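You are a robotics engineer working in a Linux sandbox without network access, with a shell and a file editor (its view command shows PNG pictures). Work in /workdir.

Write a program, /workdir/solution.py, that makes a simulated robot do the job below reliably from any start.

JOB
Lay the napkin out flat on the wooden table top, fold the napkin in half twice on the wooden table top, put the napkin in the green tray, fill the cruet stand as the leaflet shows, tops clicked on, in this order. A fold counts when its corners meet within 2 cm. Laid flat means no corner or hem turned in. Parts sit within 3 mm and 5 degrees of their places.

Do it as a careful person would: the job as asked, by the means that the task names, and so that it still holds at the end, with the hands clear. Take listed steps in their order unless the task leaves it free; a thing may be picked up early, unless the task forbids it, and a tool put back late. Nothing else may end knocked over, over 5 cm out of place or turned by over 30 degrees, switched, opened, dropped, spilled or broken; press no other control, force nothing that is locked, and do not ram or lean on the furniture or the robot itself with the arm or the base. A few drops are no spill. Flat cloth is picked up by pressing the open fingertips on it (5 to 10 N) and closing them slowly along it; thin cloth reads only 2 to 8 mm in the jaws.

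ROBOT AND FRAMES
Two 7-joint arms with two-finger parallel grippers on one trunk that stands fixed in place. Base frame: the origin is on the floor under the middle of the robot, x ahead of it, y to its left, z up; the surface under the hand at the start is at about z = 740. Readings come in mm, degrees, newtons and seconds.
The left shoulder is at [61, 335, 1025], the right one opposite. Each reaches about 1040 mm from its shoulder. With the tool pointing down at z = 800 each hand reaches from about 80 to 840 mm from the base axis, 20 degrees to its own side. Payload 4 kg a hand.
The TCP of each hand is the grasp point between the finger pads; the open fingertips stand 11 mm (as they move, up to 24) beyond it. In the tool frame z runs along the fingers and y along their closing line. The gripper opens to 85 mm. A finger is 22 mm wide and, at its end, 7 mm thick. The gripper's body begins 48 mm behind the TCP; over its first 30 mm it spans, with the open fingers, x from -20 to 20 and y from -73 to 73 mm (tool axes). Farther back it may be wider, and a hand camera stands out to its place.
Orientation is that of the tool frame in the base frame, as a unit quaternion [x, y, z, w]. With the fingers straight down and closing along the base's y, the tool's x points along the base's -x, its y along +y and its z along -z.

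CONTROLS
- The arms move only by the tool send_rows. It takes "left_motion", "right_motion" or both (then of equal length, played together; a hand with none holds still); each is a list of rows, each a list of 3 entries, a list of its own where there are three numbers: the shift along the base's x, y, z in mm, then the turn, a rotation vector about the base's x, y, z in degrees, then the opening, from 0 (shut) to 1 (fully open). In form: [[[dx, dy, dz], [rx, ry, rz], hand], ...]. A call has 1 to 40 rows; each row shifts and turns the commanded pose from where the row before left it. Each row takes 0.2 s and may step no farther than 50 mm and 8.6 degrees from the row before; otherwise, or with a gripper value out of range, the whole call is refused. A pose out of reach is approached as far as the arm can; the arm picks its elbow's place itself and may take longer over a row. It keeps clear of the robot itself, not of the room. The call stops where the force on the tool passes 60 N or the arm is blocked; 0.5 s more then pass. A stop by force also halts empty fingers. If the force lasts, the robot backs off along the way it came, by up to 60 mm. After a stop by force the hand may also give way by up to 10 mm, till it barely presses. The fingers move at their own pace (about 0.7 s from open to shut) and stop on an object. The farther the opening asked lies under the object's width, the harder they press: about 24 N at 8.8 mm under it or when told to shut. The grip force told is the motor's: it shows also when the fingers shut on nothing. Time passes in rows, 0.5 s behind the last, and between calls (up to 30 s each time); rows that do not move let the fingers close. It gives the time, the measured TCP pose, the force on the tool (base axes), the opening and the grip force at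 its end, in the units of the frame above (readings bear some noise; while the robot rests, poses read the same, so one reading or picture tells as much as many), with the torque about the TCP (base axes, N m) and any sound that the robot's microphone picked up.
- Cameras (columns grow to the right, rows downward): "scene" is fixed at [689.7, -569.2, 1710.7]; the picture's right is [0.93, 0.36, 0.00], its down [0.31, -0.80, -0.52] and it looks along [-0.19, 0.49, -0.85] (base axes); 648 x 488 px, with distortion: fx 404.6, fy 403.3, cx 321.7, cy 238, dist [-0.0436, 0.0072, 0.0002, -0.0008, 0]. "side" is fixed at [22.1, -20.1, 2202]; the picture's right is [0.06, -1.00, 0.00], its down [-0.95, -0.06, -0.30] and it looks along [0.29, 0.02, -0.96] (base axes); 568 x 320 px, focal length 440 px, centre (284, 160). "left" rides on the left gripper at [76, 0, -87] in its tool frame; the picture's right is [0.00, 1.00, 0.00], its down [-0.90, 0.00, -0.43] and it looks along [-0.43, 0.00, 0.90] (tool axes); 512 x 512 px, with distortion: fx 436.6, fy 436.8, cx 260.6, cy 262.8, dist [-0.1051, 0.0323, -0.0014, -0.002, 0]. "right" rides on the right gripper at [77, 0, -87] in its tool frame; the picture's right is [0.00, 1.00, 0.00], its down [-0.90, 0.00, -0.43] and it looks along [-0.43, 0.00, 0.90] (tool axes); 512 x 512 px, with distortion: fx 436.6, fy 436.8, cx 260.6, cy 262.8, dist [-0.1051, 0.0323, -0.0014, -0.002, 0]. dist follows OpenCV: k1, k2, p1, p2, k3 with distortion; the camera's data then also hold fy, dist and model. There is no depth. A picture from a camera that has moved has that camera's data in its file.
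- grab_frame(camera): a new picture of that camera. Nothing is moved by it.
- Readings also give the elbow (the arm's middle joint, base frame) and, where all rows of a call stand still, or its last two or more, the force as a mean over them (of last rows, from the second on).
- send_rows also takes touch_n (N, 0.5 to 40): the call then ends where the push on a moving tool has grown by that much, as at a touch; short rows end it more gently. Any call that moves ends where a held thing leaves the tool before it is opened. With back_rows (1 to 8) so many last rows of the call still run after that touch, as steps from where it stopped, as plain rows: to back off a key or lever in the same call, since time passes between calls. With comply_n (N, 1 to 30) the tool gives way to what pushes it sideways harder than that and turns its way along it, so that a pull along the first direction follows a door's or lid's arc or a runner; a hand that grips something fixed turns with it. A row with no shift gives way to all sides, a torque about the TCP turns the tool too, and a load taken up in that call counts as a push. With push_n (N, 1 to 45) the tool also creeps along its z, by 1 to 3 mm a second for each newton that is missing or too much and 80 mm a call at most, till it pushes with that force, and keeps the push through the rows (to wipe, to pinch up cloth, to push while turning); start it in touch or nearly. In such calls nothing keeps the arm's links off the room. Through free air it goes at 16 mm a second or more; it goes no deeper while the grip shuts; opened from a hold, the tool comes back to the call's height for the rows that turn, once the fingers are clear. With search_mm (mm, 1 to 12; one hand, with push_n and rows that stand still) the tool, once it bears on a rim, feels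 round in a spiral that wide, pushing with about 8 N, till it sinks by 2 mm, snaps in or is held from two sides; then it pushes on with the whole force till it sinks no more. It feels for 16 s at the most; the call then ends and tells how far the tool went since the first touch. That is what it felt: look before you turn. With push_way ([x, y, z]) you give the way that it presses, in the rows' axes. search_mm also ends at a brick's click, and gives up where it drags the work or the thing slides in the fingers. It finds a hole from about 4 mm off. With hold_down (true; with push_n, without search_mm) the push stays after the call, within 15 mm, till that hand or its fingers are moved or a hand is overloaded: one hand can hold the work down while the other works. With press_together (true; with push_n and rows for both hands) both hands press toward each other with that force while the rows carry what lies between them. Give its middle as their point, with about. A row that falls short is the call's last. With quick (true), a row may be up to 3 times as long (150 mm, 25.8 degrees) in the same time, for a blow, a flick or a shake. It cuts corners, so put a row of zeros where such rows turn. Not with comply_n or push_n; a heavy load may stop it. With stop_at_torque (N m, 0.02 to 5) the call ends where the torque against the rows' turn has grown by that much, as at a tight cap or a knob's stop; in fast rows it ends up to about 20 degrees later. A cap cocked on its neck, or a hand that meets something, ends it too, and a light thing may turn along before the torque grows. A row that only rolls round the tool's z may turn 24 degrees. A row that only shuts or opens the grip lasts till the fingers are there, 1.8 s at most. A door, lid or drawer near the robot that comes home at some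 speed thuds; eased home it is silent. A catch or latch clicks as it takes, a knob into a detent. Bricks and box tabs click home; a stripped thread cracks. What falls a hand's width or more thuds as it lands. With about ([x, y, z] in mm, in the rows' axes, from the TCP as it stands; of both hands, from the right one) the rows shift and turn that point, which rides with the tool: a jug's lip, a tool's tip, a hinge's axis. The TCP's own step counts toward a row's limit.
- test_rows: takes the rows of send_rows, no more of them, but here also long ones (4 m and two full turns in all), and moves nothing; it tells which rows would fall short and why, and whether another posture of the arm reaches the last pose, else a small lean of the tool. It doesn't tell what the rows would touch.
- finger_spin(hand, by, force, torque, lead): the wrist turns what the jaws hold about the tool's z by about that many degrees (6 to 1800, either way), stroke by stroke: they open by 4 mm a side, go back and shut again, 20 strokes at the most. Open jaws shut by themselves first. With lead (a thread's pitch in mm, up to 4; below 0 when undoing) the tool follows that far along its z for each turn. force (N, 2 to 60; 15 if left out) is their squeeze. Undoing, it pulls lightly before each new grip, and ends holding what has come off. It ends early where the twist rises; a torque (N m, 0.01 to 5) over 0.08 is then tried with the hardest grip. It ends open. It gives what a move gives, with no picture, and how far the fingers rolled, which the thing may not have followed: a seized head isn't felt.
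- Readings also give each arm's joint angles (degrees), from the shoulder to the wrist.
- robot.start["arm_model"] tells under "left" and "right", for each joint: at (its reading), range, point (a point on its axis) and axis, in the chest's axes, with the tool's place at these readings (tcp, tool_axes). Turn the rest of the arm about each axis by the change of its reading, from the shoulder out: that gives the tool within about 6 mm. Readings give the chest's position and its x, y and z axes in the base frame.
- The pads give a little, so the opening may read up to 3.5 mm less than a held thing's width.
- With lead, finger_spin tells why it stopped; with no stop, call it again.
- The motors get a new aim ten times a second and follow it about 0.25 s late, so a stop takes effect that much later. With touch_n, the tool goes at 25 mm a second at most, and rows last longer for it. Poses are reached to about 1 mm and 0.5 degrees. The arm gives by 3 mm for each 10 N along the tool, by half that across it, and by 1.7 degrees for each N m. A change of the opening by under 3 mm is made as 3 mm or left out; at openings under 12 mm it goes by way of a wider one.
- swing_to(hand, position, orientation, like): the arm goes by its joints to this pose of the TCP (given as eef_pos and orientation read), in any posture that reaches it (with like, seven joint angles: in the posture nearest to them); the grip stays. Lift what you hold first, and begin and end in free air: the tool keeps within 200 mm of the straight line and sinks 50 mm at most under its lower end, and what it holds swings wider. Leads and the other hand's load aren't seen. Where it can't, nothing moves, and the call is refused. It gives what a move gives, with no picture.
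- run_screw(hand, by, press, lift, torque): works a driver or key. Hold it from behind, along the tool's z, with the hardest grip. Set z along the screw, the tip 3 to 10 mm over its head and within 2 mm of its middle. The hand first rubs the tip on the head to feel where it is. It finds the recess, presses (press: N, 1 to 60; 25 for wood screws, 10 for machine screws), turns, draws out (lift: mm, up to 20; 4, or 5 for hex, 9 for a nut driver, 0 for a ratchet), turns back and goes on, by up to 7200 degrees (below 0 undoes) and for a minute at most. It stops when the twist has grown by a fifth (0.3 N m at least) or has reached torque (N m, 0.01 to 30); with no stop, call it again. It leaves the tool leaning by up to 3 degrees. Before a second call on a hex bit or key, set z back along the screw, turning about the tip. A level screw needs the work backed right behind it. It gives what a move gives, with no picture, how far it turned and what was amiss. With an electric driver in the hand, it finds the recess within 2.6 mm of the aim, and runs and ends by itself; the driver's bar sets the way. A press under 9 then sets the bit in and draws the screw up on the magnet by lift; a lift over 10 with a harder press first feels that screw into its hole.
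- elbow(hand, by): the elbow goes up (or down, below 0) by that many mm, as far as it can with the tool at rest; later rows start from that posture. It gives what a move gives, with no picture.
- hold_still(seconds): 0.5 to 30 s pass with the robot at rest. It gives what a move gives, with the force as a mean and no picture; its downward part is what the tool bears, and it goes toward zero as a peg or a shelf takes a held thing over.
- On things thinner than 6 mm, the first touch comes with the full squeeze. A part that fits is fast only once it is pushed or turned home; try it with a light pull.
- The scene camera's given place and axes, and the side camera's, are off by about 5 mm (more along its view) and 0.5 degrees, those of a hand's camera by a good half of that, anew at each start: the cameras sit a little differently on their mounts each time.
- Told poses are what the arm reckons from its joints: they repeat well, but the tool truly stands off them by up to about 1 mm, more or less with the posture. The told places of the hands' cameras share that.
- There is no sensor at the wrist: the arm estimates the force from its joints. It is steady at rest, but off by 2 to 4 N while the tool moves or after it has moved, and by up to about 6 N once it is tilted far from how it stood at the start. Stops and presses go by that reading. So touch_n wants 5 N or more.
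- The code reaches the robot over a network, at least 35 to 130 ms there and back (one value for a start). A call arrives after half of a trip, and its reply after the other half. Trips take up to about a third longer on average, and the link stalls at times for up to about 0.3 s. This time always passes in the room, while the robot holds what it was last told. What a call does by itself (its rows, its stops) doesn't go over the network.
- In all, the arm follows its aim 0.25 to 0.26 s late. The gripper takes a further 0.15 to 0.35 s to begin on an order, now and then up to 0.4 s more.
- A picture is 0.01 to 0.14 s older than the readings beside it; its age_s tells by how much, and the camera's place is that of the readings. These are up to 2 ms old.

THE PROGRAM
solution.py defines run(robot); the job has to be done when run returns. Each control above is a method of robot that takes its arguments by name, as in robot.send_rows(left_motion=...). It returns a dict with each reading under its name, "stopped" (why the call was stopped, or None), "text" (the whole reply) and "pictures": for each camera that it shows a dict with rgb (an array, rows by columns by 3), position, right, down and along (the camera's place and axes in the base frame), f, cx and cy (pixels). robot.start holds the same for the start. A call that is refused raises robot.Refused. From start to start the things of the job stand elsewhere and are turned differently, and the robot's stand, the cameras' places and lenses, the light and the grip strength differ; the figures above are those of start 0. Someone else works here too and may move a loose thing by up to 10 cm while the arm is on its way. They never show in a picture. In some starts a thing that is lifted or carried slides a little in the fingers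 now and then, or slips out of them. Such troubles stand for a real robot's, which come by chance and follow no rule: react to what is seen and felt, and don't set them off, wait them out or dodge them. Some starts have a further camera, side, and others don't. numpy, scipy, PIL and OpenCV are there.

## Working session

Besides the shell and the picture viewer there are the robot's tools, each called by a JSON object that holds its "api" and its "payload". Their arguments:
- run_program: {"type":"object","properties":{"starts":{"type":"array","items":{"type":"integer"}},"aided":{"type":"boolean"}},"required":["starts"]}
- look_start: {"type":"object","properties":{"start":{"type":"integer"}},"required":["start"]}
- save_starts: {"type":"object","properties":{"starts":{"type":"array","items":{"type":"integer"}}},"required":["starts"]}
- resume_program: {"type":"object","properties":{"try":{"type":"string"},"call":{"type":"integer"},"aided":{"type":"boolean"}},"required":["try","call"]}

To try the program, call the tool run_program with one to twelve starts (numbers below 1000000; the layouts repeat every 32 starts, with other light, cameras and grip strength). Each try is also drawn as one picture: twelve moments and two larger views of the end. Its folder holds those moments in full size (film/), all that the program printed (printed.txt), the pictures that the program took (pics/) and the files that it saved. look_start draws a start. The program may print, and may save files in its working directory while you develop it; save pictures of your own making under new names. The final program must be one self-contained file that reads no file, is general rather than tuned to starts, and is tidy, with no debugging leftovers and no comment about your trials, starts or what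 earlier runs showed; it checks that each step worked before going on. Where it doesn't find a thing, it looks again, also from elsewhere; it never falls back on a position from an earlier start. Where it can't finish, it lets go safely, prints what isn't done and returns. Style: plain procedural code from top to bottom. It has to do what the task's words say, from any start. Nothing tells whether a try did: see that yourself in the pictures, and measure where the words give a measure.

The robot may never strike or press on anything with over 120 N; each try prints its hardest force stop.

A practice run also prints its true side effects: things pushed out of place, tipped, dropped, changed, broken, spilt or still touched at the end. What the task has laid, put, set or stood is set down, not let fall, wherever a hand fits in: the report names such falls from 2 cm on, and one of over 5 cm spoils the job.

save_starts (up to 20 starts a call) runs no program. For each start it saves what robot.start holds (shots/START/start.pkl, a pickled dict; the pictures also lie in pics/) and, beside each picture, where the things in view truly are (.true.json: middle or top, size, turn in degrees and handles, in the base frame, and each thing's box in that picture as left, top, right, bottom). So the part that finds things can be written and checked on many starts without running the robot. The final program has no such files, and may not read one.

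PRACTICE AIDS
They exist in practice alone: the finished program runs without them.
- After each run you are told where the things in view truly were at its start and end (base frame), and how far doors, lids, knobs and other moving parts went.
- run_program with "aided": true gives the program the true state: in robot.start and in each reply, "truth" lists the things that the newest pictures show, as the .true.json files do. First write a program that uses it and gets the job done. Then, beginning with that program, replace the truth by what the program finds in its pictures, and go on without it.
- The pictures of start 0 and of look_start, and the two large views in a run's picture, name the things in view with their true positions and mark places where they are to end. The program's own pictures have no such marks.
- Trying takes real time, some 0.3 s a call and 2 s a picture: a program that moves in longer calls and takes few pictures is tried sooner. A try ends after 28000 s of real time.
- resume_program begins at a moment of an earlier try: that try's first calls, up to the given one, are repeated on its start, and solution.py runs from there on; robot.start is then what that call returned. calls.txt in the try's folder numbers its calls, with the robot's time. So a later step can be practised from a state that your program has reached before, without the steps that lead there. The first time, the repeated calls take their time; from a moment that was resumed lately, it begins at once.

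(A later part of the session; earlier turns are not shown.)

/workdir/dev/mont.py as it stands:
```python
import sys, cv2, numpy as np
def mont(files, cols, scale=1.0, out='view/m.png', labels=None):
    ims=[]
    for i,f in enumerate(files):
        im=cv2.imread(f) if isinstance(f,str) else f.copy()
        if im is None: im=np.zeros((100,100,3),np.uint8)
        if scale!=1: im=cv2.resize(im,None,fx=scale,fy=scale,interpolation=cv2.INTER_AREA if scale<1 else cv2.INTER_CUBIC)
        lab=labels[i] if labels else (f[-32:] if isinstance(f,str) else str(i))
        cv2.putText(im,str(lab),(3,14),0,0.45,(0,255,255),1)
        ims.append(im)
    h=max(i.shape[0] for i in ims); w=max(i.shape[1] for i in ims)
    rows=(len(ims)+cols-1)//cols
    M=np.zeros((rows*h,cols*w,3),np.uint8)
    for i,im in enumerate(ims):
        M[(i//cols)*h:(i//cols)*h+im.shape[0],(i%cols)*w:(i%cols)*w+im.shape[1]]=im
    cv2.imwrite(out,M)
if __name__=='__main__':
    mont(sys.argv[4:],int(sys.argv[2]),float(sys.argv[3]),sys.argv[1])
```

```bash
cd /workdir; grep -n "def park_stand" -B1 -A48 dev/p5_parts.py | cut -c1-170; grep -v "^    c" runs/083_start595/log.txt | sed -n 1,24p | cut -c1-150; sed -n '/^park_stand/,/DONE clear/p' runs/083_start595/log.txt | cut -c1-170; python3 dev/mont.py view/a.png 4 0.9 runs/083_start587/x00[1-4]*.png runs/083_start587/x00[89]*.png $(ls runs/083_start595/x*.png | sed -n 7,8p)
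```

```text
342-
343:def park_stand():
344-    """Takes the stand by two opposite wells and sets it level, clear of the work area."""
345-    for _ in range(3):
346-        point = state["stand"]["foot"] + UP * 31
347-        poses = [eased("right", point, tool_axes(state["stand"]["yaw"] + 45 + 90 * quarter)) for quarter in range(4)]
348-        poses = [pose for pose in poses if comfortable("right", *pose)]
349-        axes = max(poses, key=lambda pose: min(hand_room([pose], FULL_OPENING, ["stand"]), 12)
350-                   - abs(wrap(yaw_and_lean(pose[1])[0] - bearing("right", point))) / 40)[1]
351-        state["grip"]["right"] = FULL_OPENING
352-        locate_stand(yaw_and_lean(axes)[0])
353-        if stand_is_parked():
354-            return
355-        stand = state["stand"]
356-        yaw = stand["yaw"] + 45 + 90 * round((yaw_and_lean(axes)[0] - stand["yaw"] - 45) / 90)
357-        point, axes = eased("right", stand["foot"] + UP * 31, tool_axes(yaw))
358-        point = at_height(point - 20 * axes[:, 2], point[2])
359-        if travel("right", point + UP * 35, axes):
360-            raise Lost
361-        move("right", point + UP * 12, speed=10)
362-        move("right", point, speed=5, touch_n=8)
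363-        if position("right")[2] > point[2] + 4:
364-            raise Lost
365-        set_grip(["right"], [0])
366-        if abs(opening("right") - 50.5) > 4:
367-            raise Lost
368-        hold = position("right")[2] - stand["foot"][2]
369-        load = np.array([(x, y, hold - 16, 15) for x in range(-80, 81, 16) for y in range(-80, 81, 16) if abs(x) + abs(y) <= 80], float)
370-        carry_on(shift(["right"], UP * 16, 8))
371-        for spot in free_spots(stand["foot"], 94, ["stand"], 105)[:200:20]:
372-            if travel("right", spot + UP * (hold + 16), axes, 20, ["stand"], load) != OUT_OF_REACH:
373-                break
374-        shift(["right"], UP * (TABLE + hold - 8 - position("right")[2]), 4, touch_n=6)
375-        stand["foot"] = position("right") - UP * hold
376-        set_grip(["right"], [62])
377-        withdraw("right", 50)
378-    raise Unfinished("the stand could not be set aside")
379-
380-
381-def fill_stand():
382-    """The leaflet's order: cruets, shakers, pourers, tops."""
383-    rest("left")
384-    survey()
385-    persist(park_stand)
386-    for name in KINDS:
387-        if name in CAPS and CAPS[name] not in state["placed"]:
388-            print(f"Not done: mounting the {name} (its bottle is not in the stand)")
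389-        else:
390-            attempt(f"mounting the {name}", persist, mount, name)
first_look  c0 t0
survey   c6 t10
DONE first_look t15 real 44
  locate cheese shaker x005 [ 561. -108.  776.] tilt 0 to 0 s0.66 err [ 0.3 -1.6  0. ] tilt 0
  took cheese shaker foot [ 0.5  0.  58.5] pitch 0 gf 34.0
set_aside cheese shaker 50 c22 t31
  depth -4.9
uncover_stand  c27 t38
  SEE n006.png 0.34  st23 sides [135. 148. 258. 203.] z [1. 1. 1. 1.] top 793.0 mid [520. -11.]
park_stand  c34 t47
  stand x007 [ 371. -176.  748.] s0.50 err [ 1.5 -1.4  0. ] -0.4
  stand x008 [ 435. -342.  748.] s0.33 err [-3.6 -4.5 -9. ] 1.7
DONE clear_work_area t65 real 143
  SEE n009.png 0.34  st21 sides [138. 147. 262. 203.] z [1. 1. 1. 1.] top 793.0 mid [520.  -9.]
  corners 1.05/0.75(10):3@4 0.60/0.60(11):2@10 0.23/0.30(01):0@70 hems 11
  holds CC span 160 way 1 angle 12 final True worth [np.float64(0.6), np.float64(1.05)]
spread {} c59 t74
  pinch 44 l yaw -35 lean 0 o2.0 r yaw -100 lean 0 o2.0
  laid [235.  37.] [611.  37.] span 190 l o2.0 err 1 r o2.0 err 0
  SEE n011.png 0.9  st17 sides [295. 304. 300. 292.] z [1. 1. 1. 1.] top 769.0 mid [470.  47.]
draw_apart   85 20 c83 t128
draw_apart   85 15 c89 t139
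draw_apart   85 18 c95 t146
draw_apart   85 20 c101 t156
park_stand  c34 t47
  stand x007 [ 371. -176.  748.] s0.50 err [ 1.5 -1.4  0. ] -0.4
    c41 t54 r[ 372.4 -176.5  779.4] F[-2. -0.  2.] o85.1 {'touch_n': 8}   
    c42 t56 r[ 372.3 -176.4  779.7] F[-2. -0.  2.] o50.4    
    c46 t62 r[ 438.4 -337.   794.7] F[-1.  1. -1.] o50.4 {'touch_n': 6}  the force on the tool changed by as much as w  
    c47 t63 r[ 438.7 -337.3  794.8] F[-1.  1.  0.] o61.9    
  stand x008 [ 435. -342.  748.] s0.33 err [-3.6 -4.5 -9. ] 1.7
DONE clear_work_area t65 real 143
```

View /workdir/view/a.png

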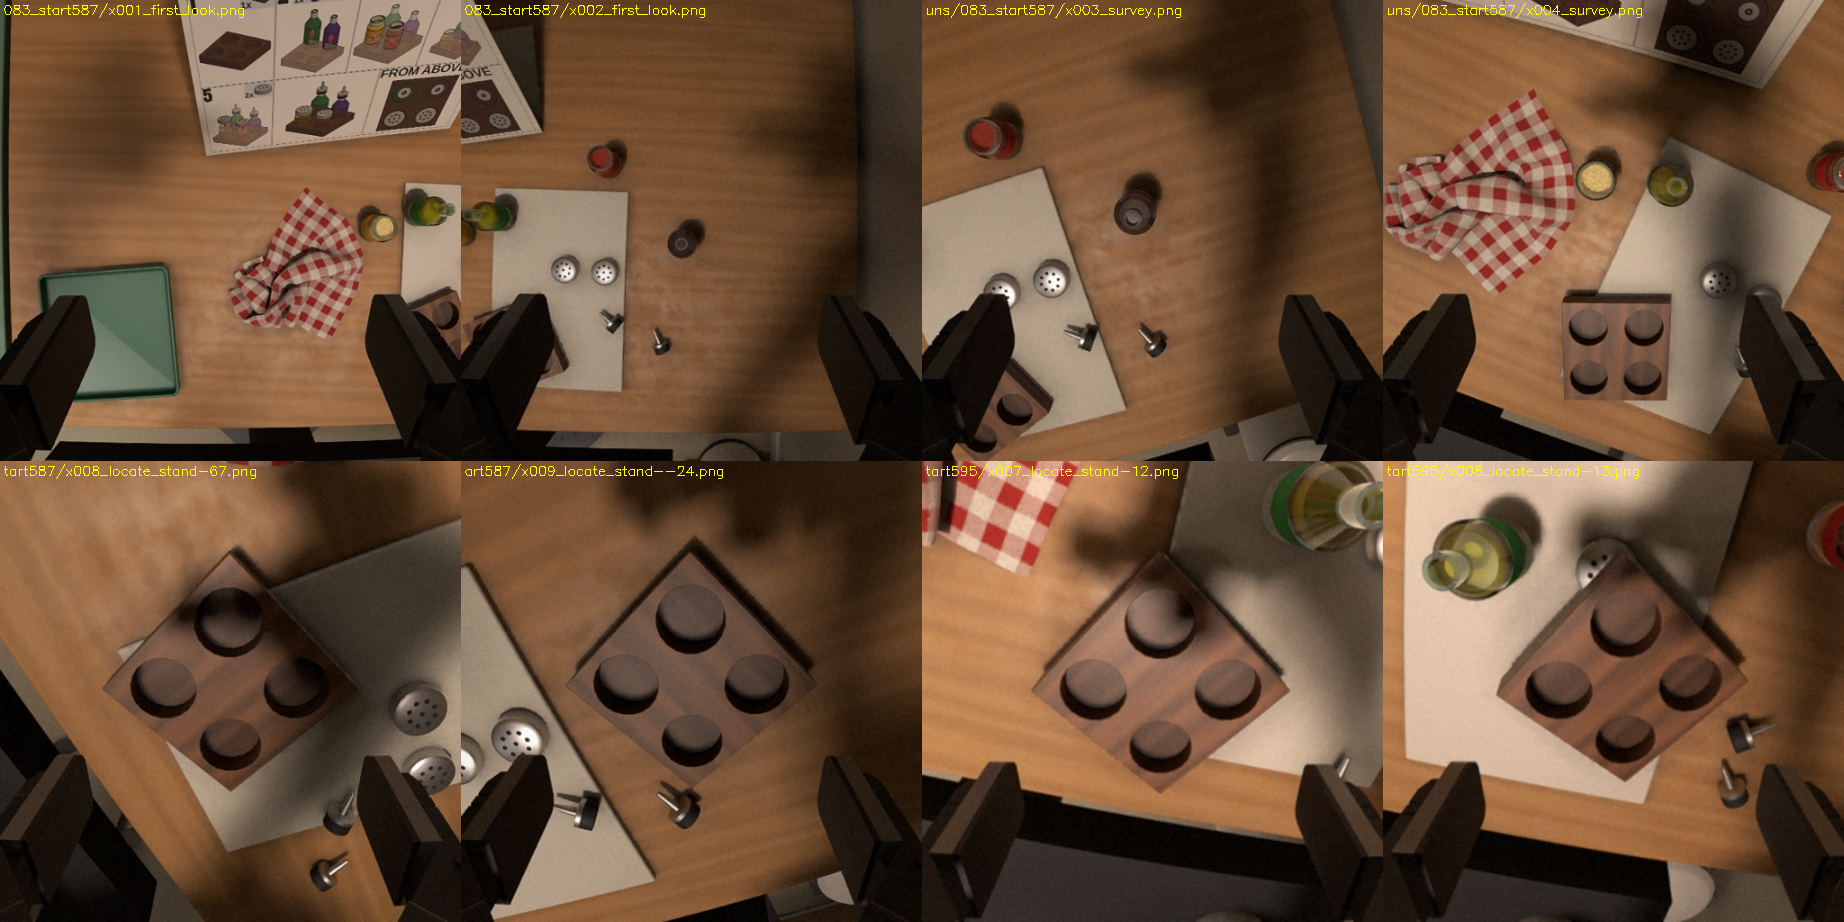

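```bash
cd /workdir; wc -l dev/p[0-9]*.py; cat dev/p2_room.py dev/p4_survey.py
```

```text
   260 dev/p0_core.py
   134 dev/p1_look.py
   154 dev/p2_room.py
   231 dev/p3_find.py
   207 dev/p4_survey.py
   390 dev/p5_parts.py
   176 dev/p6_cloth.py
   616 dev/p7_napkin.py
    35 dev/p8_job.py
    11 dev/p9_run.py
  2214 total


# ---------------------------------------------------------------- keeping clear

TABLE = 740.0
TABLE_SIZE, TABLE_MIDDLE = np.array([800.0, 1280.0]), np.array([160.0, 140.0])
BOARD = np.array([340.0, 230.0, 8.0])
STAND = np.array([132.0, 132.0, 26.0])
TRAY = np.array([220.0, 220.0, 22.0])
LEAFLET_WIDTH, LEAFLET_HEIGHT, LEAFLET_DEPTH, LEAFLET_LEAN = 420.0, 265.0, 193.0, 34.0
WELL_SPACING, WELL_RADIUS, WELL_DEPTH = 68.0, 23.25, 21.0
OUT_OF_REACH = "out of reach"

# Each kind of part as cylinders (radius, from, to) along its axis, and where the fingertips take it.
SHAPES = {"cruet": [(22.5, 0, 72), (16.0, 72, 84), (9.3, 84, 108)], "shaker": [(22.5, 0, 72)],
          "pourer": [(13.0, 0, 16), (4.5, 16, 26), (2.4, 26, 40)], "top": [(22.5, 0, 16)]}
MIDDLE = {"cruet": 44.0, "shaker": 36.0, "pourer": 7.0, "top": 16.0}
KINDS = {"oil cruet": "cruet", "vinegar cruet": "cruet", "cheese shaker": "shaker", "chili shaker": "shaker",
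         "first pourer": "pourer", "second pourer": "pourer", "first top": "top", "second top": "top"}


def radius_of(name):
    return SHAPES[KINDS[name]][0][0]


def height_of(name):
    return SHAPES[KINDS[name]][-1][2]


def middle_of(name):
    return state[name]["foot"] + state[name]["axis"] * MIDDLE[KINDS[name]]


def local(thing, points):
    """Points in the level frame of a thing with a foot and a yaw."""
    return (np.asarray(points, float) - thing["foot"]) @ turn([0.0, 0.0, thing["yaw"]])


def box_distance(offsets, half_sizes):
    excess = np.abs(offsets) - half_sizes
    return np.linalg.norm(np.maximum(excess, 0), axis=-1) + np.minimum(excess.max(-1), 0)


def board_distance(xy):
    """How far points lie outside the serving board; below zero on it."""
    points = np.concatenate([xy, np.zeros_like(xy[..., :1])], -1)
    return box_distance(local(state["board"], points)[..., :2], BOARD[:2] / 2)


def floor_at(xy):
    return TABLE + BOARD[2] * (board_distance(np.asarray(xy, float)[..., :2]) < 0)


def room_at(points, ignore=()):
    """The distance from each point to the nearest thing on the table, or to the walls at its far and right edges."""
    leaflet = local(state["leaflet"], points)
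    face = leaflet @ [-np.cos(np.radians(LEAFLET_LEAN)), 0.0, np.sin(np.radians(LEAFLET_LEAN))]
    block = box_distance(leaflet - [LEAFLET_DEPTH / 2, 0, 0], [LEAFLET_DEPTH / 2, LEAFLET_WIDTH / 2, LEAFLET_HEIGHT])
    from_middle = (points[..., :2] - state["board"]["foot"][:2] - TABLE_MIDDLE) * [1, -1]
    room = np.minimum(np.maximum(face, block), (TABLE_SIZE / 2 - from_middle).min(-1))
    for name, size in (("tray", TRAY), ("stand", STAND)):
        if name in state and name not in ignore:
            room = np.minimum(room, box_distance(local(state[name], points), size * [0.5, 0.5, 1.0]))
    for name, kind in KINDS.items():
        if name in state and name not in ignore:
            offsets = points - state[name]["foot"]
            along = offsets @ state[name]["axis"]
            across = np.linalg.norm(offsets - along[..., None] * state[name]["axis"], axis=-1)
            for radius, low, high in SHAPES[kind]:
                inside = np.stack([across, along - (low + high) / 2], -1)
                room = np.minimum(room, box_distance(inside, [radius, (high - low) / 2]))
    return room


def hand_balls(width):
    """Balls (x, y, z, radius) in the tool frame that cover the hand at an opening."""
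    tip, half = fingertip_reach(width), width / 2
    finger = [(6, 3.5, 5, 5), (6, 3.5, 17, 5), (6, 5, 29, 6), (7, 12, 45, 11), (7, 18, 62, 13)]
    balls = [(a * x, b * (half + y), tip - back, radius) for x, y, back, radius in finger for a in (1, -1) for b in (1, -1)]
    balls += [(0, y, -68, 21) for y in (-40, 0, 40)]
    balls += [(0, 0, z, 45) for z in (-115, -150, -190, -230, -270, -310)]
    return np.array(balls + [(80, 0, -100, 32), (45, 0, -195, 45)], float)


def hand_room(poses, width, ignore=(), load=None):
    """The least room that the hand, and balls that it carries, have at any of the poses."""
    balls = hand_balls(width) if load is None else np.vstack([hand_balls(width), load])
    points = np.array([point + balls[:, :3] @ axes.T for point, axes in poses])
    over_table = np.where(balls[:, 3] > 25, points[..., 2] - TABLE - BOARD[2], np.inf)
    return float((np.minimum(room_at(points, ignore), over_table) - balls[:, 3]).min())


def floor_room(point, axes, width):
    """How far the hand stays above the table and the board."""
    balls = hand_balls(width)
    centres = point + balls[:, :3] @ axes.T
    floor = TABLE + BOARD[2] * (board_distance(centres[:, :2]) < balls[:, 3] + 1)
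    return float((centres[:, 2] - balls[:, 3] - floor).min())


def way_to(hand, point, axes, ignore=(), load=None):
    """Stops that lead up, across and down to a pose, no higher than it takes to clear everything."""
    start, start_axes = position(hand), orientation(hand)
    farther, nearer = (start, point) if start[0] > point[0] else (point, start)
    ways = []
    for level in np.arange(min(start[2], point[2]), 1150.0, 15.0):
        first = eased(hand, at_height(start, max(level, start[2])), start_axes)
        last = eased(hand, at_height(point, max(level, point[2])), axes)
        corner = eased(hand, np.array([nearer[0], farther[1], max(first[0][2], last[0][2])]), axes if farther is point else start_axes)
        for stops in ([last], [corner, last]):
            crossing = route([{hand: pose} for pose in stops], 25.0, {hand: first})[hand]
            room = hand_room([first] + crossing, state["grip"][hand], ignore, load)
            if not all(wrist_in_range(hand, *pose, slack=10) for pose in crossing):
                room = min(room, 10) - 5
            ways.append((room, ([first] if level > start[2] else []) + stops + ([(point, axes)] if level > point[2] else [])))
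            if room > 14:
                return ways[-1][1]
    return max(ways, key=lambda way: way[0])[1]


def travel(hand, point, axes, speed=45.0, ignore=(), load=None):
    """Takes a hand to a pose over the things in its way. Returns why it is not there, or None."""
    raise_elbow(hand)
    paths = route([{hand: pose} for pose in way_to(hand, point, axes, ignore, load)], speed)
    if not in_reach(paths):
        return OUT_OF_REACH
    return follow(paths) or (None if stands_at(hand, point, axes) else OUT_OF_REACH)


def withdraw(hand, height, speed=20.0):
    """Lifts an empty hand."""
    goal = eased(hand, position(hand) + UP * height, orientation(hand))
    if move(hand, *goal, speed=speed):
        move(hand, *goal, speed=speed)


def outside_work_area(xy):
    """How far points lie to the right of the strip between the board and the tray, where the napkin is folded."""
    return BOARD[1] / 2 - local(state["board"], np.c_[xy, np.zeros(len(xy))])[:, 1]


def free_spots(near, radius, ignore=(), clear_of_work=None):
    """Level places with room for a thing and for the hand that takes it again, the nearest to a point first."""
    board = state["board"]["foot"]
    grid = np.stack(np.meshgrid(board[0] + np.arange(-200, 300, 8.0), board[1] + np.arange(-460, 460, 8.0)), -1).reshape(-1, 2)
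    table = box_distance(grid - board[:2] - TABLE_MIDDLE, TABLE_SIZE / 2) < -radius - 25
    reach = np.linalg.norm(grid - SHOULDER["right"][:2], axis=1)
    level = (board_distance(grid) > radius + 4) | (board_distance(grid) < -min(radius, 50) - 4)
    grid = grid[level & table & (reach > 280 + radius) & (reach < 630 - radius)]
    if clear_of_work is not None:
        grid = grid[outside_work_area(grid) > clear_of_work]
    points = np.c_[grid, floor_at(grid)]
    crowding = np.maximum(max(radius + 25, 68) - room_at(points + 10 * UP, ignore), 0)
    return points[np.argsort(np.linalg.norm(grid - near[:2], axis=1) + crowding ** 2 / 3)]


# ---------------------------------------------------------------- keeping track of things

# The least score at which a thing counts as seen.
SURE = {"cruet": 0.4, "shaker": 0.42, "top": 0.62, "pourer": 0.5, "stand": 0.16}
# Places over the table, from the board's middle, from which the right camera looks for things.
VIEWPOINTS = [(40, -220), (40, 120), (-90, -60), (190, -120), (-90, -330), (20, 330), (190, -380)]
REST = {"left": np.array([480.0, 400.0, 1050.0]), "right": np.array([480.0, -430.0, 1050.0])}


def wound_up(hand):
    joints = reading(hand, "joint angles")
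    return min(joints[1], joints[5]) < 0 or abs(joints[4]) > 100


def unwind(hand, point, axes):
    """Takes an arm by its joints into a plain posture; False if it finds no way there."""
    try:
        state["reply"] = state["robot"].swing_to(hand=hand, position=point.tolist(), like=[0, 20, 0, 80, 0, 80, 0],
                                                 orientation=Rotation.from_matrix(axes).as_quat().tolist())
    except state["robot"].Refused:
        return False
    return True


def rest(hand):
    """Takes an empty hand to its place of rest, and its arm back to a plain posture if it has wound itself up."""
    state["grip"][hand] = FULL_OPENING
    stuck = travel(hand, REST[hand], tool_axes(0.0))
    if stuck:
        withdraw(hand, max(1020 - position(hand)[2], 0))
    if (stuck or wound_up(hand)) and position(hand)[2] > 960:
        if any(unwind(hand, REST[hand] + [3 * lean, 0, 3 * lean], tool_axes(0.0, (lean, 0))) for lean in (0, 15, 30, 45, 60)):
            travel(hand, REST[hand], tool_axes(0.0))


def view_from(hand, xy, away=490.0, yaw=None):
    """A picture of a place on the table from as nearly straight above as the arm allows."""
    state["grip"][hand] = FULL_OPENING
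    outward = direction(bearing(hand, xy))
    for tilt in sorted(range(-45, 46, 5), key=abs):
        lean = -outward * tilt
        pose = looking_down(at_height(xy, TABLE) - away * tool_axes(0.0, lean)[:, 2], heading(outward) if yaw is None else yaw, lean)
        if comfortable(hand, *pose) and hand_room([pose], FULL_OPENING) > 20 and not travel(hand, *pose):
            break
    return look(hand)


def view_aslant(hand, picture):
    """A second picture of what a picture shows, from some way to one side."""
    aim = on_level(picture, [picture["cx"], picture["cy"]], TABLE)[0]
    for side in (90, 45, 270, 135, 315, 0, 180, 225):
        along = turn(at_height(direction(side + 90), 0) * 20) @ picture["along"]
        pose = looking_down(aim - along * 520, 0.0, unit(along[:2]) * np.degrees(np.arccos(-along[2])))
        if comfortable(hand, *pose) and hand_room([pose], FULL_OPENING) > 20 and not travel(hand, *pose):
            break
    return look(hand)


def look_closely(point, yaw, ignore=(), load=None):
    """A slanting picture of a point from the nearest that has room, with the camera on the side `yaw` if it can be."""
    poses = []
    for aside in sorted(range(-180, 180, 30), key=abs):
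        for away in (170, 230):
            axes = tool_axes(yaw + aside)
            for _ in range(3):
                axes = eased("right", point - axes @ [-40, 0, away], axes)[1]
            pose = point - axes @ [-40, 0, away], axes
            if comfortable("right", *pose):
                too_steep = unit(pose[0] + axes @ CAMERA_IN_TOOL - point)[2] > direction(14)[0]
                poses.append((min(hand_room([pose], state["grip"]["right"], ignore, load), 20) - 8 * too_steep, pose))
    for _, pose in sorted(poses, key=lambda entry: -entry[0])[:6]:
        stopped = travel("right", *pose, ignore=ignore, load=load)
        if stopped != OUT_OF_REACH:
            if stopped and load is not None:
                raise Lost
            return look("right")
    raise Unfinished("a thing lies out of the right hand's reach")


def without_placed(picture):
    """The picture, with the parts that are in their places blanked out."""
    clear = picture["clear"].copy()
    for name in state["placed"]:
        rims = [circles([seat_of(name)], radius_of(name), seat_of(name)[2] + up)[0] for up in (0, height_of(name))]
        cv2.fillConvexPoly(clear, cv2.convexHull(project(picture, np.vstack(rims)).astype(np.int32)), 0)
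    return dict(picture, clear=clear)


def sightings(pictures, name):
    """The places where the pictures show a loose part of this name's kind, the surest first."""
    pictures = [without_placed(picture) for picture in pictures]
    places = [middle_of(name)[:2]] if name in state else []
    places += [place for picture in pictures for place in likely_places(picture, name)]
    avoid = [(state["stand"]["foot"], STAND[0] / 2)] if "stand" in state and KINDS[name] in ("top", "pourer") else []
    found = []
    for part in find_part(pictures, name, places, avoid):
        part["middle"] = part["foot"] + part["axis"] * MIDDLE[KINDS[name]]
        if part["score"] > SURE[KINDS[name]] and all(distance(part["middle"], other["middle"]) > 16 for other in found):
            found.append(part)
    return found


def twin_of(name):
    return next((other for other in KINDS if other != name and KINDS[other] == KINDS[name] and name.split()[1] == other.split()[1]
                 and KINDS[name] in ("top", "pourer")), None)


def note_parts(pictures):
    """Notes where the pictures show the parts that are still loose."""
    loose = [name for name in KINDS if name not in state["placed"]]
    for name in loose:
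        twins = [other for other in loose if other in (name, twin_of(name))]
        if name == twins[0]:
            found = sightings(pictures, name)
            for other in twins:
                state.pop(other, None)
            state.update(zip(twins, found))


def note_stand(stand):
    """Keeps the count of the wells as the stand is seen anew."""
    if "stand" in state:
        stand["yaw"] = state["stand"]["yaw"] + wrap(stand["yaw"] - state["stand"]["yaw"], 90)
    state["stand"] = stand
    for name in state["placed"]:
        state[name] = {"foot": seat_of(name), "axis": UP}


def survey(wanted=(), pictures=()):
    """Looks over the table, and on from other places as long as a wanted thing is missing."""
    pictures = list(pictures)
    for count, offset in enumerate(VIEWPOINTS, 1):
        pictures.append(view_from("right", state["board"]["foot"][:2] + offset))
        if count >= 2:
            stand = search_stand(pictures)
            if stand["score"] > SURE["stand"]:
                note_stand(stand)
            note_parts(pictures)
            if all(name in state for name in wanted):
                return pictures
    raise Unfinished("not found: " + ", ".join(name for name in wanted if name not in state))


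def first_look():
    """Finds the board, the tray and the leaflet from high above, then all the loose things."""
    follow(path_to({"left": (np.array([450.0, 200.0, 1200.0]), tool_axes(bearing("left", [450, 200]))),
                    "right": (np.array([450.0, -450.0, 1200.0]), tool_axes(bearing("right", [450, -450])))}))
    for hand in HANDS:
        raise_elbow(hand)
    pictures = []
    for x, left, right in ((570, 130, -500), (600, 230, -380), (570, 40, -600)):
        follow(path_to({"left": looking_down(np.array([x, left, 1400.0])), "right": looking_down(np.array([x, right, 1400.0]))}))
        pictures += [look(hand) for hand in HANDS]
        state["board"] = find_patch(pictures, "grey", BOARD, TABLE + BOARD[2], np.array([500, -375]), 200, (-4, 0, 4))
        near = state["board"]["foot"][:2] + [-80, 610]
        state["tray"] = find_patch(pictures, "tray", TRAY, TABLE + TRAY[2] - 2, near, 150, range(-30, 31, 5))
        state["leaflet"] = find_leaflet(pictures)
        if all(state[name]["score"] > 0.45 for name in ("board", "tray", "leaflet")):
            break
    else:
        raise Unfinished("the board, the tray or the leaflet was not found")
    rest("left")
    survey((), pictures)


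def locate(name, yaw):
    """Fixes the place of a loose part from close by; searches for it if it is no longer where it was."""
    state["grip"]["right"] = FULL_OPENING
    for _ in range(5):
        if name not in state:
            survey([name])
        expected, twin = middle_of(name), twin_of(name)
        found = sightings([look_closely(expected, yaw)], name)
        if twin in state and len(found) == 1 and distance(found[0]["middle"], middle_of(twin)) < 12 < distance(found[0]["middle"], expected):
            found = []
        if not found:
            del state[name]
            yaw += 75
            continue
        found.sort(key=lambda part: distance(part["middle"], expected))
        state[name] = found[0]
        if len(found) > 1 and twin and twin not in state["placed"]:
            state[twin] = found[1]
        if distance(found[0]["middle"], expected) < 35:
            return
    raise Unfinished(f"the {name} was not found")


def locate_stand(yaw, ignore=(), load=None):
    """Fixes the stand's place from close by; with a load in the hand it only notes a clear change."""
    for _ in range(4):
        expected = state["stand"]
        pictures = [look_closely(expected["foot"] + UP * (STAND[2] + 40 * bool(state["placed"])), yaw, ignore, load)]
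        stand = find_stand(pictures, grid_about(expected["foot"], 8, 4, expected["yaw"] + np.arange(-4, 5, 4)))
        wider = find_stand(pictures, grid_about(expected["foot"], 112, 7, range(0, 90, 9))) if stand["score"] < 0.22 else stand
        if wider["score"] > max(stand["score"] + 0.05, SURE["stand"]):
            note_stand(wider)
        elif stand["score"] > SURE["stand"] or load is not None:
            if load is None:
                note_stand(stand)
            return
        else:
            survey()
            yaw += 60
    raise Unfinished("the stand was not found")
```

```bash
cd /workdir; cat dev/p5_parts.py dev/p8_job.py dev/p9_run.py
```

```text
# ---------------------------------------------------------------- handling the parts

# The leaflet, seen from above: oil, cheese, chili and vinegar stand anticlockwise in the wells.
WELLS = {"oil cruet": 0, "cheese shaker": 1, "chili shaker": 2, "vinegar cruet": 3}
CAPS = {"first pourer": "oil cruet", "second pourer": "vinegar cruet", "first top": "cheese shaker", "second top": "chili shaker"}
# Where the fingers cross a part's axis, how far their tips pass it, and how deep the part goes into its place.
GRIP = {"cruet": (56.0, 10.0), "shaker": (46.0, 10.0), "pourer": (9.0, 7.0), "top": (8.0, 5.5)}
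SINKS = {"cruet": WELL_DEPTH, "shaker": WELL_DEPTH, "pourer": 10.0, "top": 10.0}
# The least score at which a part counts as seen in its place.
SEATED = {"cruet": 0.38, "shaker": 0.4, "pourer": 0.33, "top": 0.7}


def seat_of(name):
    """Where the foot of a part belongs."""
    if name in CAPS:
        return seat_of(CAPS[name]) + UP * (height_of(CAPS[name]) - SINKS[KINDS[name]])
    stand = state["stand"]
    well = stand["foot"][:2] + direction(stand["yaw"] + 45 + 90 * WELLS[name]) * WELL_SPACING / np.sqrt(2)
    return at_height(well, stand["foot"][2] + STAND[2] - SINKS[KINDS[name]])


def tilt_of(axis):
    return np.degrees(np.arccos(np.clip(axis[2], -1, 1)))


def ways_to_take(axis, to_set_upright):
    """Orientations of the hand that close squarely on a part, with how awkward each is."""
    toward, tilt = heading(axis), tilt_of(axis)
    if tilt < 45:
        tipped = turn(unit(np.cross(UP, axis)) * tilt)
        return [(abs(pitch) / 2, tipped @ tool_axes(yaw, direction(yaw) * pitch))
                for yaw in range(0, 360, 15) for pitch in (0, 10, -10, 20, -20, 30, -30)]
    if to_set_upright:
        return [((tilt - lean) / 15, tool_axes(yaw, -direction(toward) * lean))
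                for yaw in (toward, toward + 180) for lean in (0, 15, 30, 45, 60) if tilt - lean < 100]
    return [(abs(pitch) / 6 + abs(roll) / 2, turn(axis * roll) @ tool_axes(yaw, direction(yaw) * pitch))
            for yaw in (toward, toward + 180) for pitch in (0, 15, -15, 30, -30) for roll in (0, 8, -8, 16, -16)]


def as_held(name, part, point, axes):
    """A part in the frame of the hand that has closed on it, with balls that cover it."""
    foot, axis = (part["foot"] - point) @ axes * [1, 0, 1], unit(part["axis"] @ axes * [1, 0, 1])
    load = [(*(foot + axis * along), radius) for radius, low, high in SHAPES[KINDS[name]]
            for along in np.linspace(low + min(radius, high - low) / 2, high - 3, 4)]
    return {"name": name, "foot": foot, "axis": axis, "load": np.array(load)}


def pose_to_put(held, foot, yaw, lying=False):
    """The hand's pose that has the held part's foot at a point, upright or lying."""
    pitch = np.degrees(np.arctan2(held["axis"][0], -held["axis"][2]))
    axes = tool_axes(yaw, direction(yaw) * (pitch - lying * np.copysign(90, pitch)))
    return foot - axes @ held["foot"], axes


def can_stand(held):
    """Whether the held part could be set upright on the table."""
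    return held["name"] not in CAPS and held["axis"][2] < -0.6


def yaws_to_seat(held):
    """The yaws at which the hand has room to set the held part in its place, the best first."""
    name, plans = held["name"], []
    for yaw in range(0, 360, 15):
        point, axes = pose_to_put(held, seat_of(name), yaw)
        poses = [(point + UP * up, axes) for up in (0, 30, 70)]
        if all(comfortable("right", *pose) for pose in poses):
            room = hand_room(poses, 2 * radius_of(name) + 12, [name, CAPS.get(name)])
            plans += [(abs(wrap(yaw - bearing("right", point))) / 40 - min(room, 12), yaw)] * (room > 0)
    return [yaw for _, yaw in sorted(plans)]


def plan_grasps(name, part, to_set_upright):
    """Poses and openings that take a part, those with the most room about first."""
    along, past = GRIP[KINDS[name]]
    width = 2 * radius_of(name)
    to_turn_up = to_set_upright and tilt_of(part["axis"]) > 45
    plans = []
    for awkward, axes in ways_to_take(part["axis"], to_set_upright):
        point = part["foot"] + part["axis"] * along + axes[:, 2] * (past - fingertip_reach(width))
        if not comfortable("right", point, axes):
            continue
        if to_turn_up and len(yaws_to_seat(as_held(name, part, point, axes))) < 2:
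            if not can_stand(as_held(name, part, point, axes)):
                continue
            awkward += 12
        twist = abs(wrap(yaw_and_lean(axes)[0] - bearing("right", point)))
        options = []
        for spare in (22, 11):
            lift = max(2.0 - min(floor_room(point, axes, width), floor_room(point, axes, width + spare)), 0)
            poses = [eased("right", point + UP * (lift + up), axes) for up in (0, 20, 50, 100)]
            room = hand_room(poses, width + spare, [name])
            if room > (2 if to_turn_up else -3) and lift < 9:
                options.append((awkward + twist / 40 + 1.5 * lift - min(room, 10) - spare / 4, poses[0], width + spare))
        plans += sorted(options, key=lambda plan: plan[0])[:1]
    return [plan[1:] for plan in sorted(plans, key=lambda plan: plan[0])]


def take(name, to_set_upright):
    """Closes the hand on a part and lifts it a little. Returns how it sits in the hand, or None if it is not to be had."""
    part = state[name]
    top = max(part["foot"][2], (part["foot"] + part["axis"] * height_of(name))[2]) + radius_of(name) * np.hypot(*part["axis"][:2])
    for (point, axes), width in plan_grasps(name, part, to_set_upright)[:6]:
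        state["grip"]["right"] = width
        above = eased("right", at_height(point, max(top + 36, point[2] + 25)), axes)
        if not travel("right", *above) and in_reach(path_to({"right": (point, axes)})):
            if move("right", point + UP * 14, axes, speed=10):
                raise Lost
            if not move("right", point, axes, speed=5, touch_n=9) or position("right")[2] < point[2] + 3:
                break
            move("right", *above, speed=10)
    else:
        return None
    set_grip(["right"], [0])
    if not -(11 if KINDS[name] == "pourer" else 4.5) < opening("right") - 2 * radius_of(name) < 2.5:
        raise Lost
    held = state["held"] = as_held(name, part, position("right"), orientation("right"))
    carry_on(shift(["right"], UP * 18, 8))
    return held


def carry_on(stopped):
    """Ends the carrying of a thing that is no longer in the hand, or has run into something."""
    if stopped or opening("right") < 12:
        raise Lost


def let_go(held):
    del state["held"]
    set_grip(["right"], [2 * radius_of(held["name"]) + 12])
    withdraw("right", 55)


def put_down(held, point, axes):
    """Sets the held part down with the hand at a pose; False if the arm cannot get there."""
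    name = held["name"]
    stopped = travel("right", point + UP * 28, axes, 35, [name], held["load"])
    if stopped == OUT_OF_REACH:
        return False
    carry_on(stopped)
    move("right", point - UP * 12, speed=4, touch_n=6)
    point, axes = position("right"), orientation("right")
    state[name] = {"foot": point + axes @ held["foot"], "axis": axes @ held["axis"]}
    let_go(held)
    return True


def set_aside(held, clear_of_work=None):
    """Puts the held part down in a free place: a bottle upright if the grip allows it, else as it was taken."""
    name = held["name"]
    lying = tilt_of(state[name]["axis"]) > 45 and not can_stand(held)
    radius = height_of(name) / 2 + 8 if lying else radius_of(name)
    for spot in free_spots(middle_of(name), radius, [name], clear_of_work and clear_of_work + radius)[:400:4]:
        for yaw in yaw_and_lean(orientation("right"))[0] + np.array([0, 45, -45, 90, -90]):
            axis = pose_to_put(held, spot, yaw, lying)[1] @ held["axis"]
            pose = pose_to_put(held, spot + lying * (UP * radius_of(name) - axis * height_of(name) / 2), yaw, lying)
            if comfortable("right", *pose) and hand_room([pose], 2 * radius_of(name) + 12, [name]) > 5 and put_down(held, *pose):
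                return
    raise Unfinished(f"there is no free place for the {name}")


def lay_ready(held):
    """Lays the held part where, and the way round that, the hand can take it to set it upright."""
    name = held["name"]
    for spot in free_spots(state["board"]["foot"] + [-20, 230, 0], height_of(name) / 2 + 8, [name])[:600:20]:
        for toward in sorted(range(-180, 180, 20), key=lambda toward: abs(wrap(toward - bearing("right", spot) + 100))):
            axis = at_height(direction(toward), 0)
            part = {"foot": spot + UP * radius_of(name) - axis * height_of(name) / 2, "axis": axis}
            pose = pose_to_put(held, part["foot"], toward + 180 * (held["axis"][0] < 0), lying=True)
            if comfortable("right", *pose) and len(plan_grasps(name, part, True)) > 1 and put_down(held, *pose):
                return
    set_aside(held)
    raise Unfinished(f"there is no room to set the {name} upright")


def pick_up(name, to_set_upright):
    """Takes a loose part; one that lies badly for being set upright is first laid ready."""
    for _ in range(3):
        if wound_up("right"):
            rest("right")
        if name not in state:
            survey([name])
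        plans = plan_grasps(name, state[name], False)
        locate(name, yaw_and_lean(plans[0][0][1])[0] if plans else bearing("right", middle_of(name)))
        held = take(name, to_set_upright)
        if held:
            return held
        held = to_set_upright and tilt_of(state[name]["axis"]) > 45 and take(name, False)
        if not held:
            break
        lay_ready(held)
    raise Unfinished(f"the hand cannot get at the {name}")


def foot_height(held):
    return (position("right") + orientation("right") @ held["foot"])[2]


def hover_over_seat(held, offset):
    """Brings the held part just over its place. Returns the hand's yaw there, or None."""
    name = held["name"]
    for yaw in yaws_to_seat(held)[:6]:
        entry = seat_of(name) + offset + UP * SINKS[KINDS[name]]
        stopped = travel("right", *pose_to_put(held, entry + UP * 28, yaw), 30, [name], held["load"])
        if stopped != OUT_OF_REACH:
            carry_on(stopped)
            if in_reach(path_to({"right": pose_to_put(held, seat_of(name), yaw)})):
                return yaw
    return None


def fit_in(held):
    """Lowers the held part into its well or onto its bottle, and lets go only when it is in.

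    It may have slid in the fingers, so it also counts as in once it has sunk well below where it met the rim.
    """
    name = held["name"]
    sinks, touches = SINKS[KINDS[name]], []
    for attempt in range(3):
        locate_stand((yaws_to_seat(held) + [0])[0], [name], held["load"])
        seat, offset = seat_of(name), at_height(direction(180 * attempt) * 2.5 * (attempt > 0), 0)
        yaw = hover_over_seat(held, offset)
        if yaw is None:
            break
        move("right", *pose_to_put(held, seat + offset - UP * 10, yaw), speed=4, touch_n=7)
        touches.append(foot_height(held) - seat[2])
        if touches[-1] > max(0.2 * sinks, max(touches) - 0.8 * sinks) and opening("right") > 12:
            set_grip(["right"], [state["grip"]["right"]] * 5, push_n=10, search_mm=5, push_way=[0, 0, -1])
        carry_on(None)
        if -8.5 < foot_height(held) - seat[2] < max(0.28 * sinks, max(touches) - 0.72 * sinks):
            return let_go(held)
        carry_on(shift(["right"], UP * 40, 10))
    raise Lost


def press_home(name):
    """Presses a pourer or top with the fingertips until it clicks."""
    seat, clicks = seat_of(name), state["clicks"]
    point = seat + UP * (SHAPES[KINDS[name]][0][2] + fingertip_reach(14))
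    options = [eased("right", point, tool_axes(yaw))[1] for yaw in bearing("right", seat) + np.arange(-90, 91, 15)]
    options.sort(key=lambda axes: -hand_room([(point, axes)], 14, [name, CAPS[name]]))
    state["grip"]["right"] = 14.0
    if all(travel("right", point + UP * 40, axes) for axes in options):
        raise Unfinished(f"the hand cannot get at the {name} to press it on")
    move("right", point + UP * 8, speed=10)
    move("right", point - UP * 5, speed=4, touch_n=6)
    for force in (25, 35, 44):
        if state["clicks"] == clicks and abs(position("right")[2] - point[2]) < 16:
            set_grip(["right"], [14] * 6, push_n=force)
    withdraw("right", 55)


def recover(from_rest):
    """Sets down what the hand still has, lifts it and looks over the table anew."""
    if "held" in state and opening("right") > 12:
        try:
            set_aside(state["held"])
        except (Lost, Unfinished):
            shift(["right"], UP * (TABLE + 20 - position("right")[2]), 5, touch_n=6)
    state.pop("held", None)
    set_grip(["right"], [min(max(opening("right") + 12, 50), FULL_OPENING)])
    withdraw("right", 60, 15)
    state["reply"] = state["robot"].hold_still(seconds=1.5)
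    if from_rest:
        rest("right")
    survey()


def persist(step, *arguments):
    """Takes a step anew after a miss or a slip, and from the arm's plain posture where it found no way."""
    setbacks = 0
    while True:
        try:
            return step(*arguments)
        except (Lost, Unfinished) as reason:
            setbacks += 1 if isinstance(reason, Lost) else 3
            if setbacks > 8:
                raise Unfinished(str(reason) or "it was missed or lost again and again") from reason
            recover(isinstance(reason, Unfinished))


def sits_in_place(name):
    """Whether any of a few looks from outside the stand shows the part in its place."""
    seat, kind = seat_of(name), KINDS[name]
    feet = seat + np.mgrid[-4:5, -4:5, :1].reshape(3, -1).T
    for aside in (0, 60, -60):
        picture = look_closely(seat + UP * MIDDLE[kind], heading(seat - state["stand"]["foot"]) + aside)
        match, in_view = part_match(picture, name, feet, np.tile(UP, (len(feet), 1)), 1.0)
        if (match * (in_view > 0.5)).max() > SEATED[kind]:
            return True
    return False


def note_placed(name):
    state["placed"].append(name)
    state[name] = {"foot": seat_of(name), "axis": UP}


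def mount(name):
    """Puts a part in its place. A bottle has to be seen there, and a pourer or top has to be heard to click."""
    held = name not in state["placed"] and pick_up(name, True)
    clicks = state["clicks"]
    if held:
        fit_in(held)
        note_placed(name)
    for _ in range(3):
        if name in CAPS and state["clicks"] == clicks:
            press_home(name)
        locate_stand(yaw_and_lean(orientation("right"))[0])
        if name in CAPS and state["clicks"] > clicks:
            return
        if not sits_in_place(name):
            state["placed"].remove(name)
            del state[name]
            survey()
            if name in state or name in CAPS:
                raise Lost
            note_placed(name)
        if name not in CAPS:
            return
    raise Unfinished(f"the {name} did not click on")


def in_work_area(name):
    part = state[name]
    ends = np.array([part["foot"], part["foot"] + part["axis"] * height_of(name)])
    return outside_work_area(ends[:, :2]).min() < radius_of(name) + (45 if ends[:, 2].max() > TABLE + 60 else 12)


def park_part(name):
    if name in state and in_work_area(name):
        set_aside(pick_up(name, False), 50)


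def stand_is_parked():
    stand = state["stand"]
    corners = stand["foot"][:2] + direction(stand["yaw"] + 45 + np.arange(4) * 90).T * STAND[0] / np.sqrt(2)
    level = board_distance(stand["foot"][:2]) < -25 or board_distance(corners).min() > 2 and board_distance(stand["foot"][:2]) > 68
    return level and outside_work_area(corners).min() > 5 and 355 < distance(stand["foot"], SHOULDER["right"]) < 560


def park_stand():
    """Takes the stand by two opposite wells and sets it level, clear of the work area."""
    for _ in range(3):
        point = state["stand"]["foot"] + UP * 31
        poses = [eased("right", point, tool_axes(state["stand"]["yaw"] + 45 + 90 * quarter)) for quarter in range(4)]
        poses = [pose for pose in poses if comfortable("right", *pose)]
        axes = max(poses, key=lambda pose: min(hand_room([pose], FULL_OPENING, ["stand"]), 12)
                   - abs(wrap(yaw_and_lean(pose[1])[0] - bearing("right", point))) / 40)[1]
        state["grip"]["right"] = FULL_OPENING
        locate_stand(yaw_and_lean(axes)[0])
        if stand_is_parked():
            return
        stand = state["stand"]
        yaw = stand["yaw"] + 45 + 90 * round((yaw_and_lean(axes)[0] - stand["yaw"] - 45) / 90)
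        point, axes = eased("right", stand["foot"] + UP * 31, tool_axes(yaw))
        point = at_height(point - 20 * axes[:, 2], point[2])
        if travel("right", point + UP * 35, axes):
            raise Lost
        move("right", point + UP * 12, speed=10)
        move("right", point, speed=5, touch_n=8)
        if position("right")[2] > point[2] + 4:
            raise Lost
        set_grip(["right"], [0])
        if abs(opening("right") - 50.5) > 4:
            raise Lost
        hold = position("right")[2] - stand["foot"][2]
        load = np.array([(x, y, hold - 16, 15) for x in range(-80, 81, 16) for y in range(-80, 81, 16) if abs(x) + abs(y) <= 80], float)
        carry_on(shift(["right"], UP * 16, 8))
        for spot in free_spots(stand["foot"], 94, ["stand"], 105)[:200:20]:
            if travel("right", spot + UP * (hold + 16), axes, 20, ["stand"], load) != OUT_OF_REACH:
                break
        shift(["right"], UP * (TABLE + hold - 8 - position("right")[2]), 4, touch_n=6)
        stand["foot"] = position("right") - UP * hold
        set_grip(["right"], [62])
        withdraw("right", 50)
    raise Unfinished("the stand could not be set aside")


def fill_stand():
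    """The leaflet's order: cruets, shakers, pourers, tops."""
    rest("left")
    survey()
    persist(park_stand)
    for name in KINDS:
        if name in CAPS and CAPS[name] not in state["placed"]:
            print(f"Not done: mounting the {name} (its bottle is not in the stand)")
        else:
            attempt(f"mounting the {name}", persist, mount, name)


# ---------------------------------------------------------------- the job

def clear_work_area():
    """Moves the bottles and the stand out of the strip where the napkin is to be spread."""
    if "stand" not in state:
        uncover_stand()
        rest("left")
    for name in KINDS:
        persist(park_part, name)
    uncover_stand()
    rest("left")
    persist(park_stand)


def let_go_safely():
    """Sets down whatever the hands still hold and lifts them."""
    for hand in HANDS:
        if state["grip"][hand] == 0:
            shift([hand], UP * (TABLE + 15 - position(hand)[2]), 8, touch_n=7)
            set_grip([hand], [min(opening(hand) + 24, FULL_OPENING)])
            withdraw(hand, 70)
    state.pop("held", None)


def attempt(what, step, *arguments):
    """Takes a step of the job; where it fails, lets go and tells what is not done."""
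    try:
        step(*arguments)
    except (Unfinished, state["robot"].Refused) as reason:
        print(f"Not done: {what} ({reason})")
        let_go_safely()
        return False
    return True


def run(robot):
    state.update(robot=robot, reply=robot.start, grip=dict.fromkeys(HANDS, FULL_OPENING), cameras={}, placed=[], clicks=0,
                 random=np.random.default_rng(0))
    if attempt("any of the job", first_look):
        attempt("clearing a place for the napkin", clear_work_area)
        attempt("the napkin", do_napkin)
        attempt("the cruet stand", fill_stand)
        for hand in HANDS:
            rest(hand)
```

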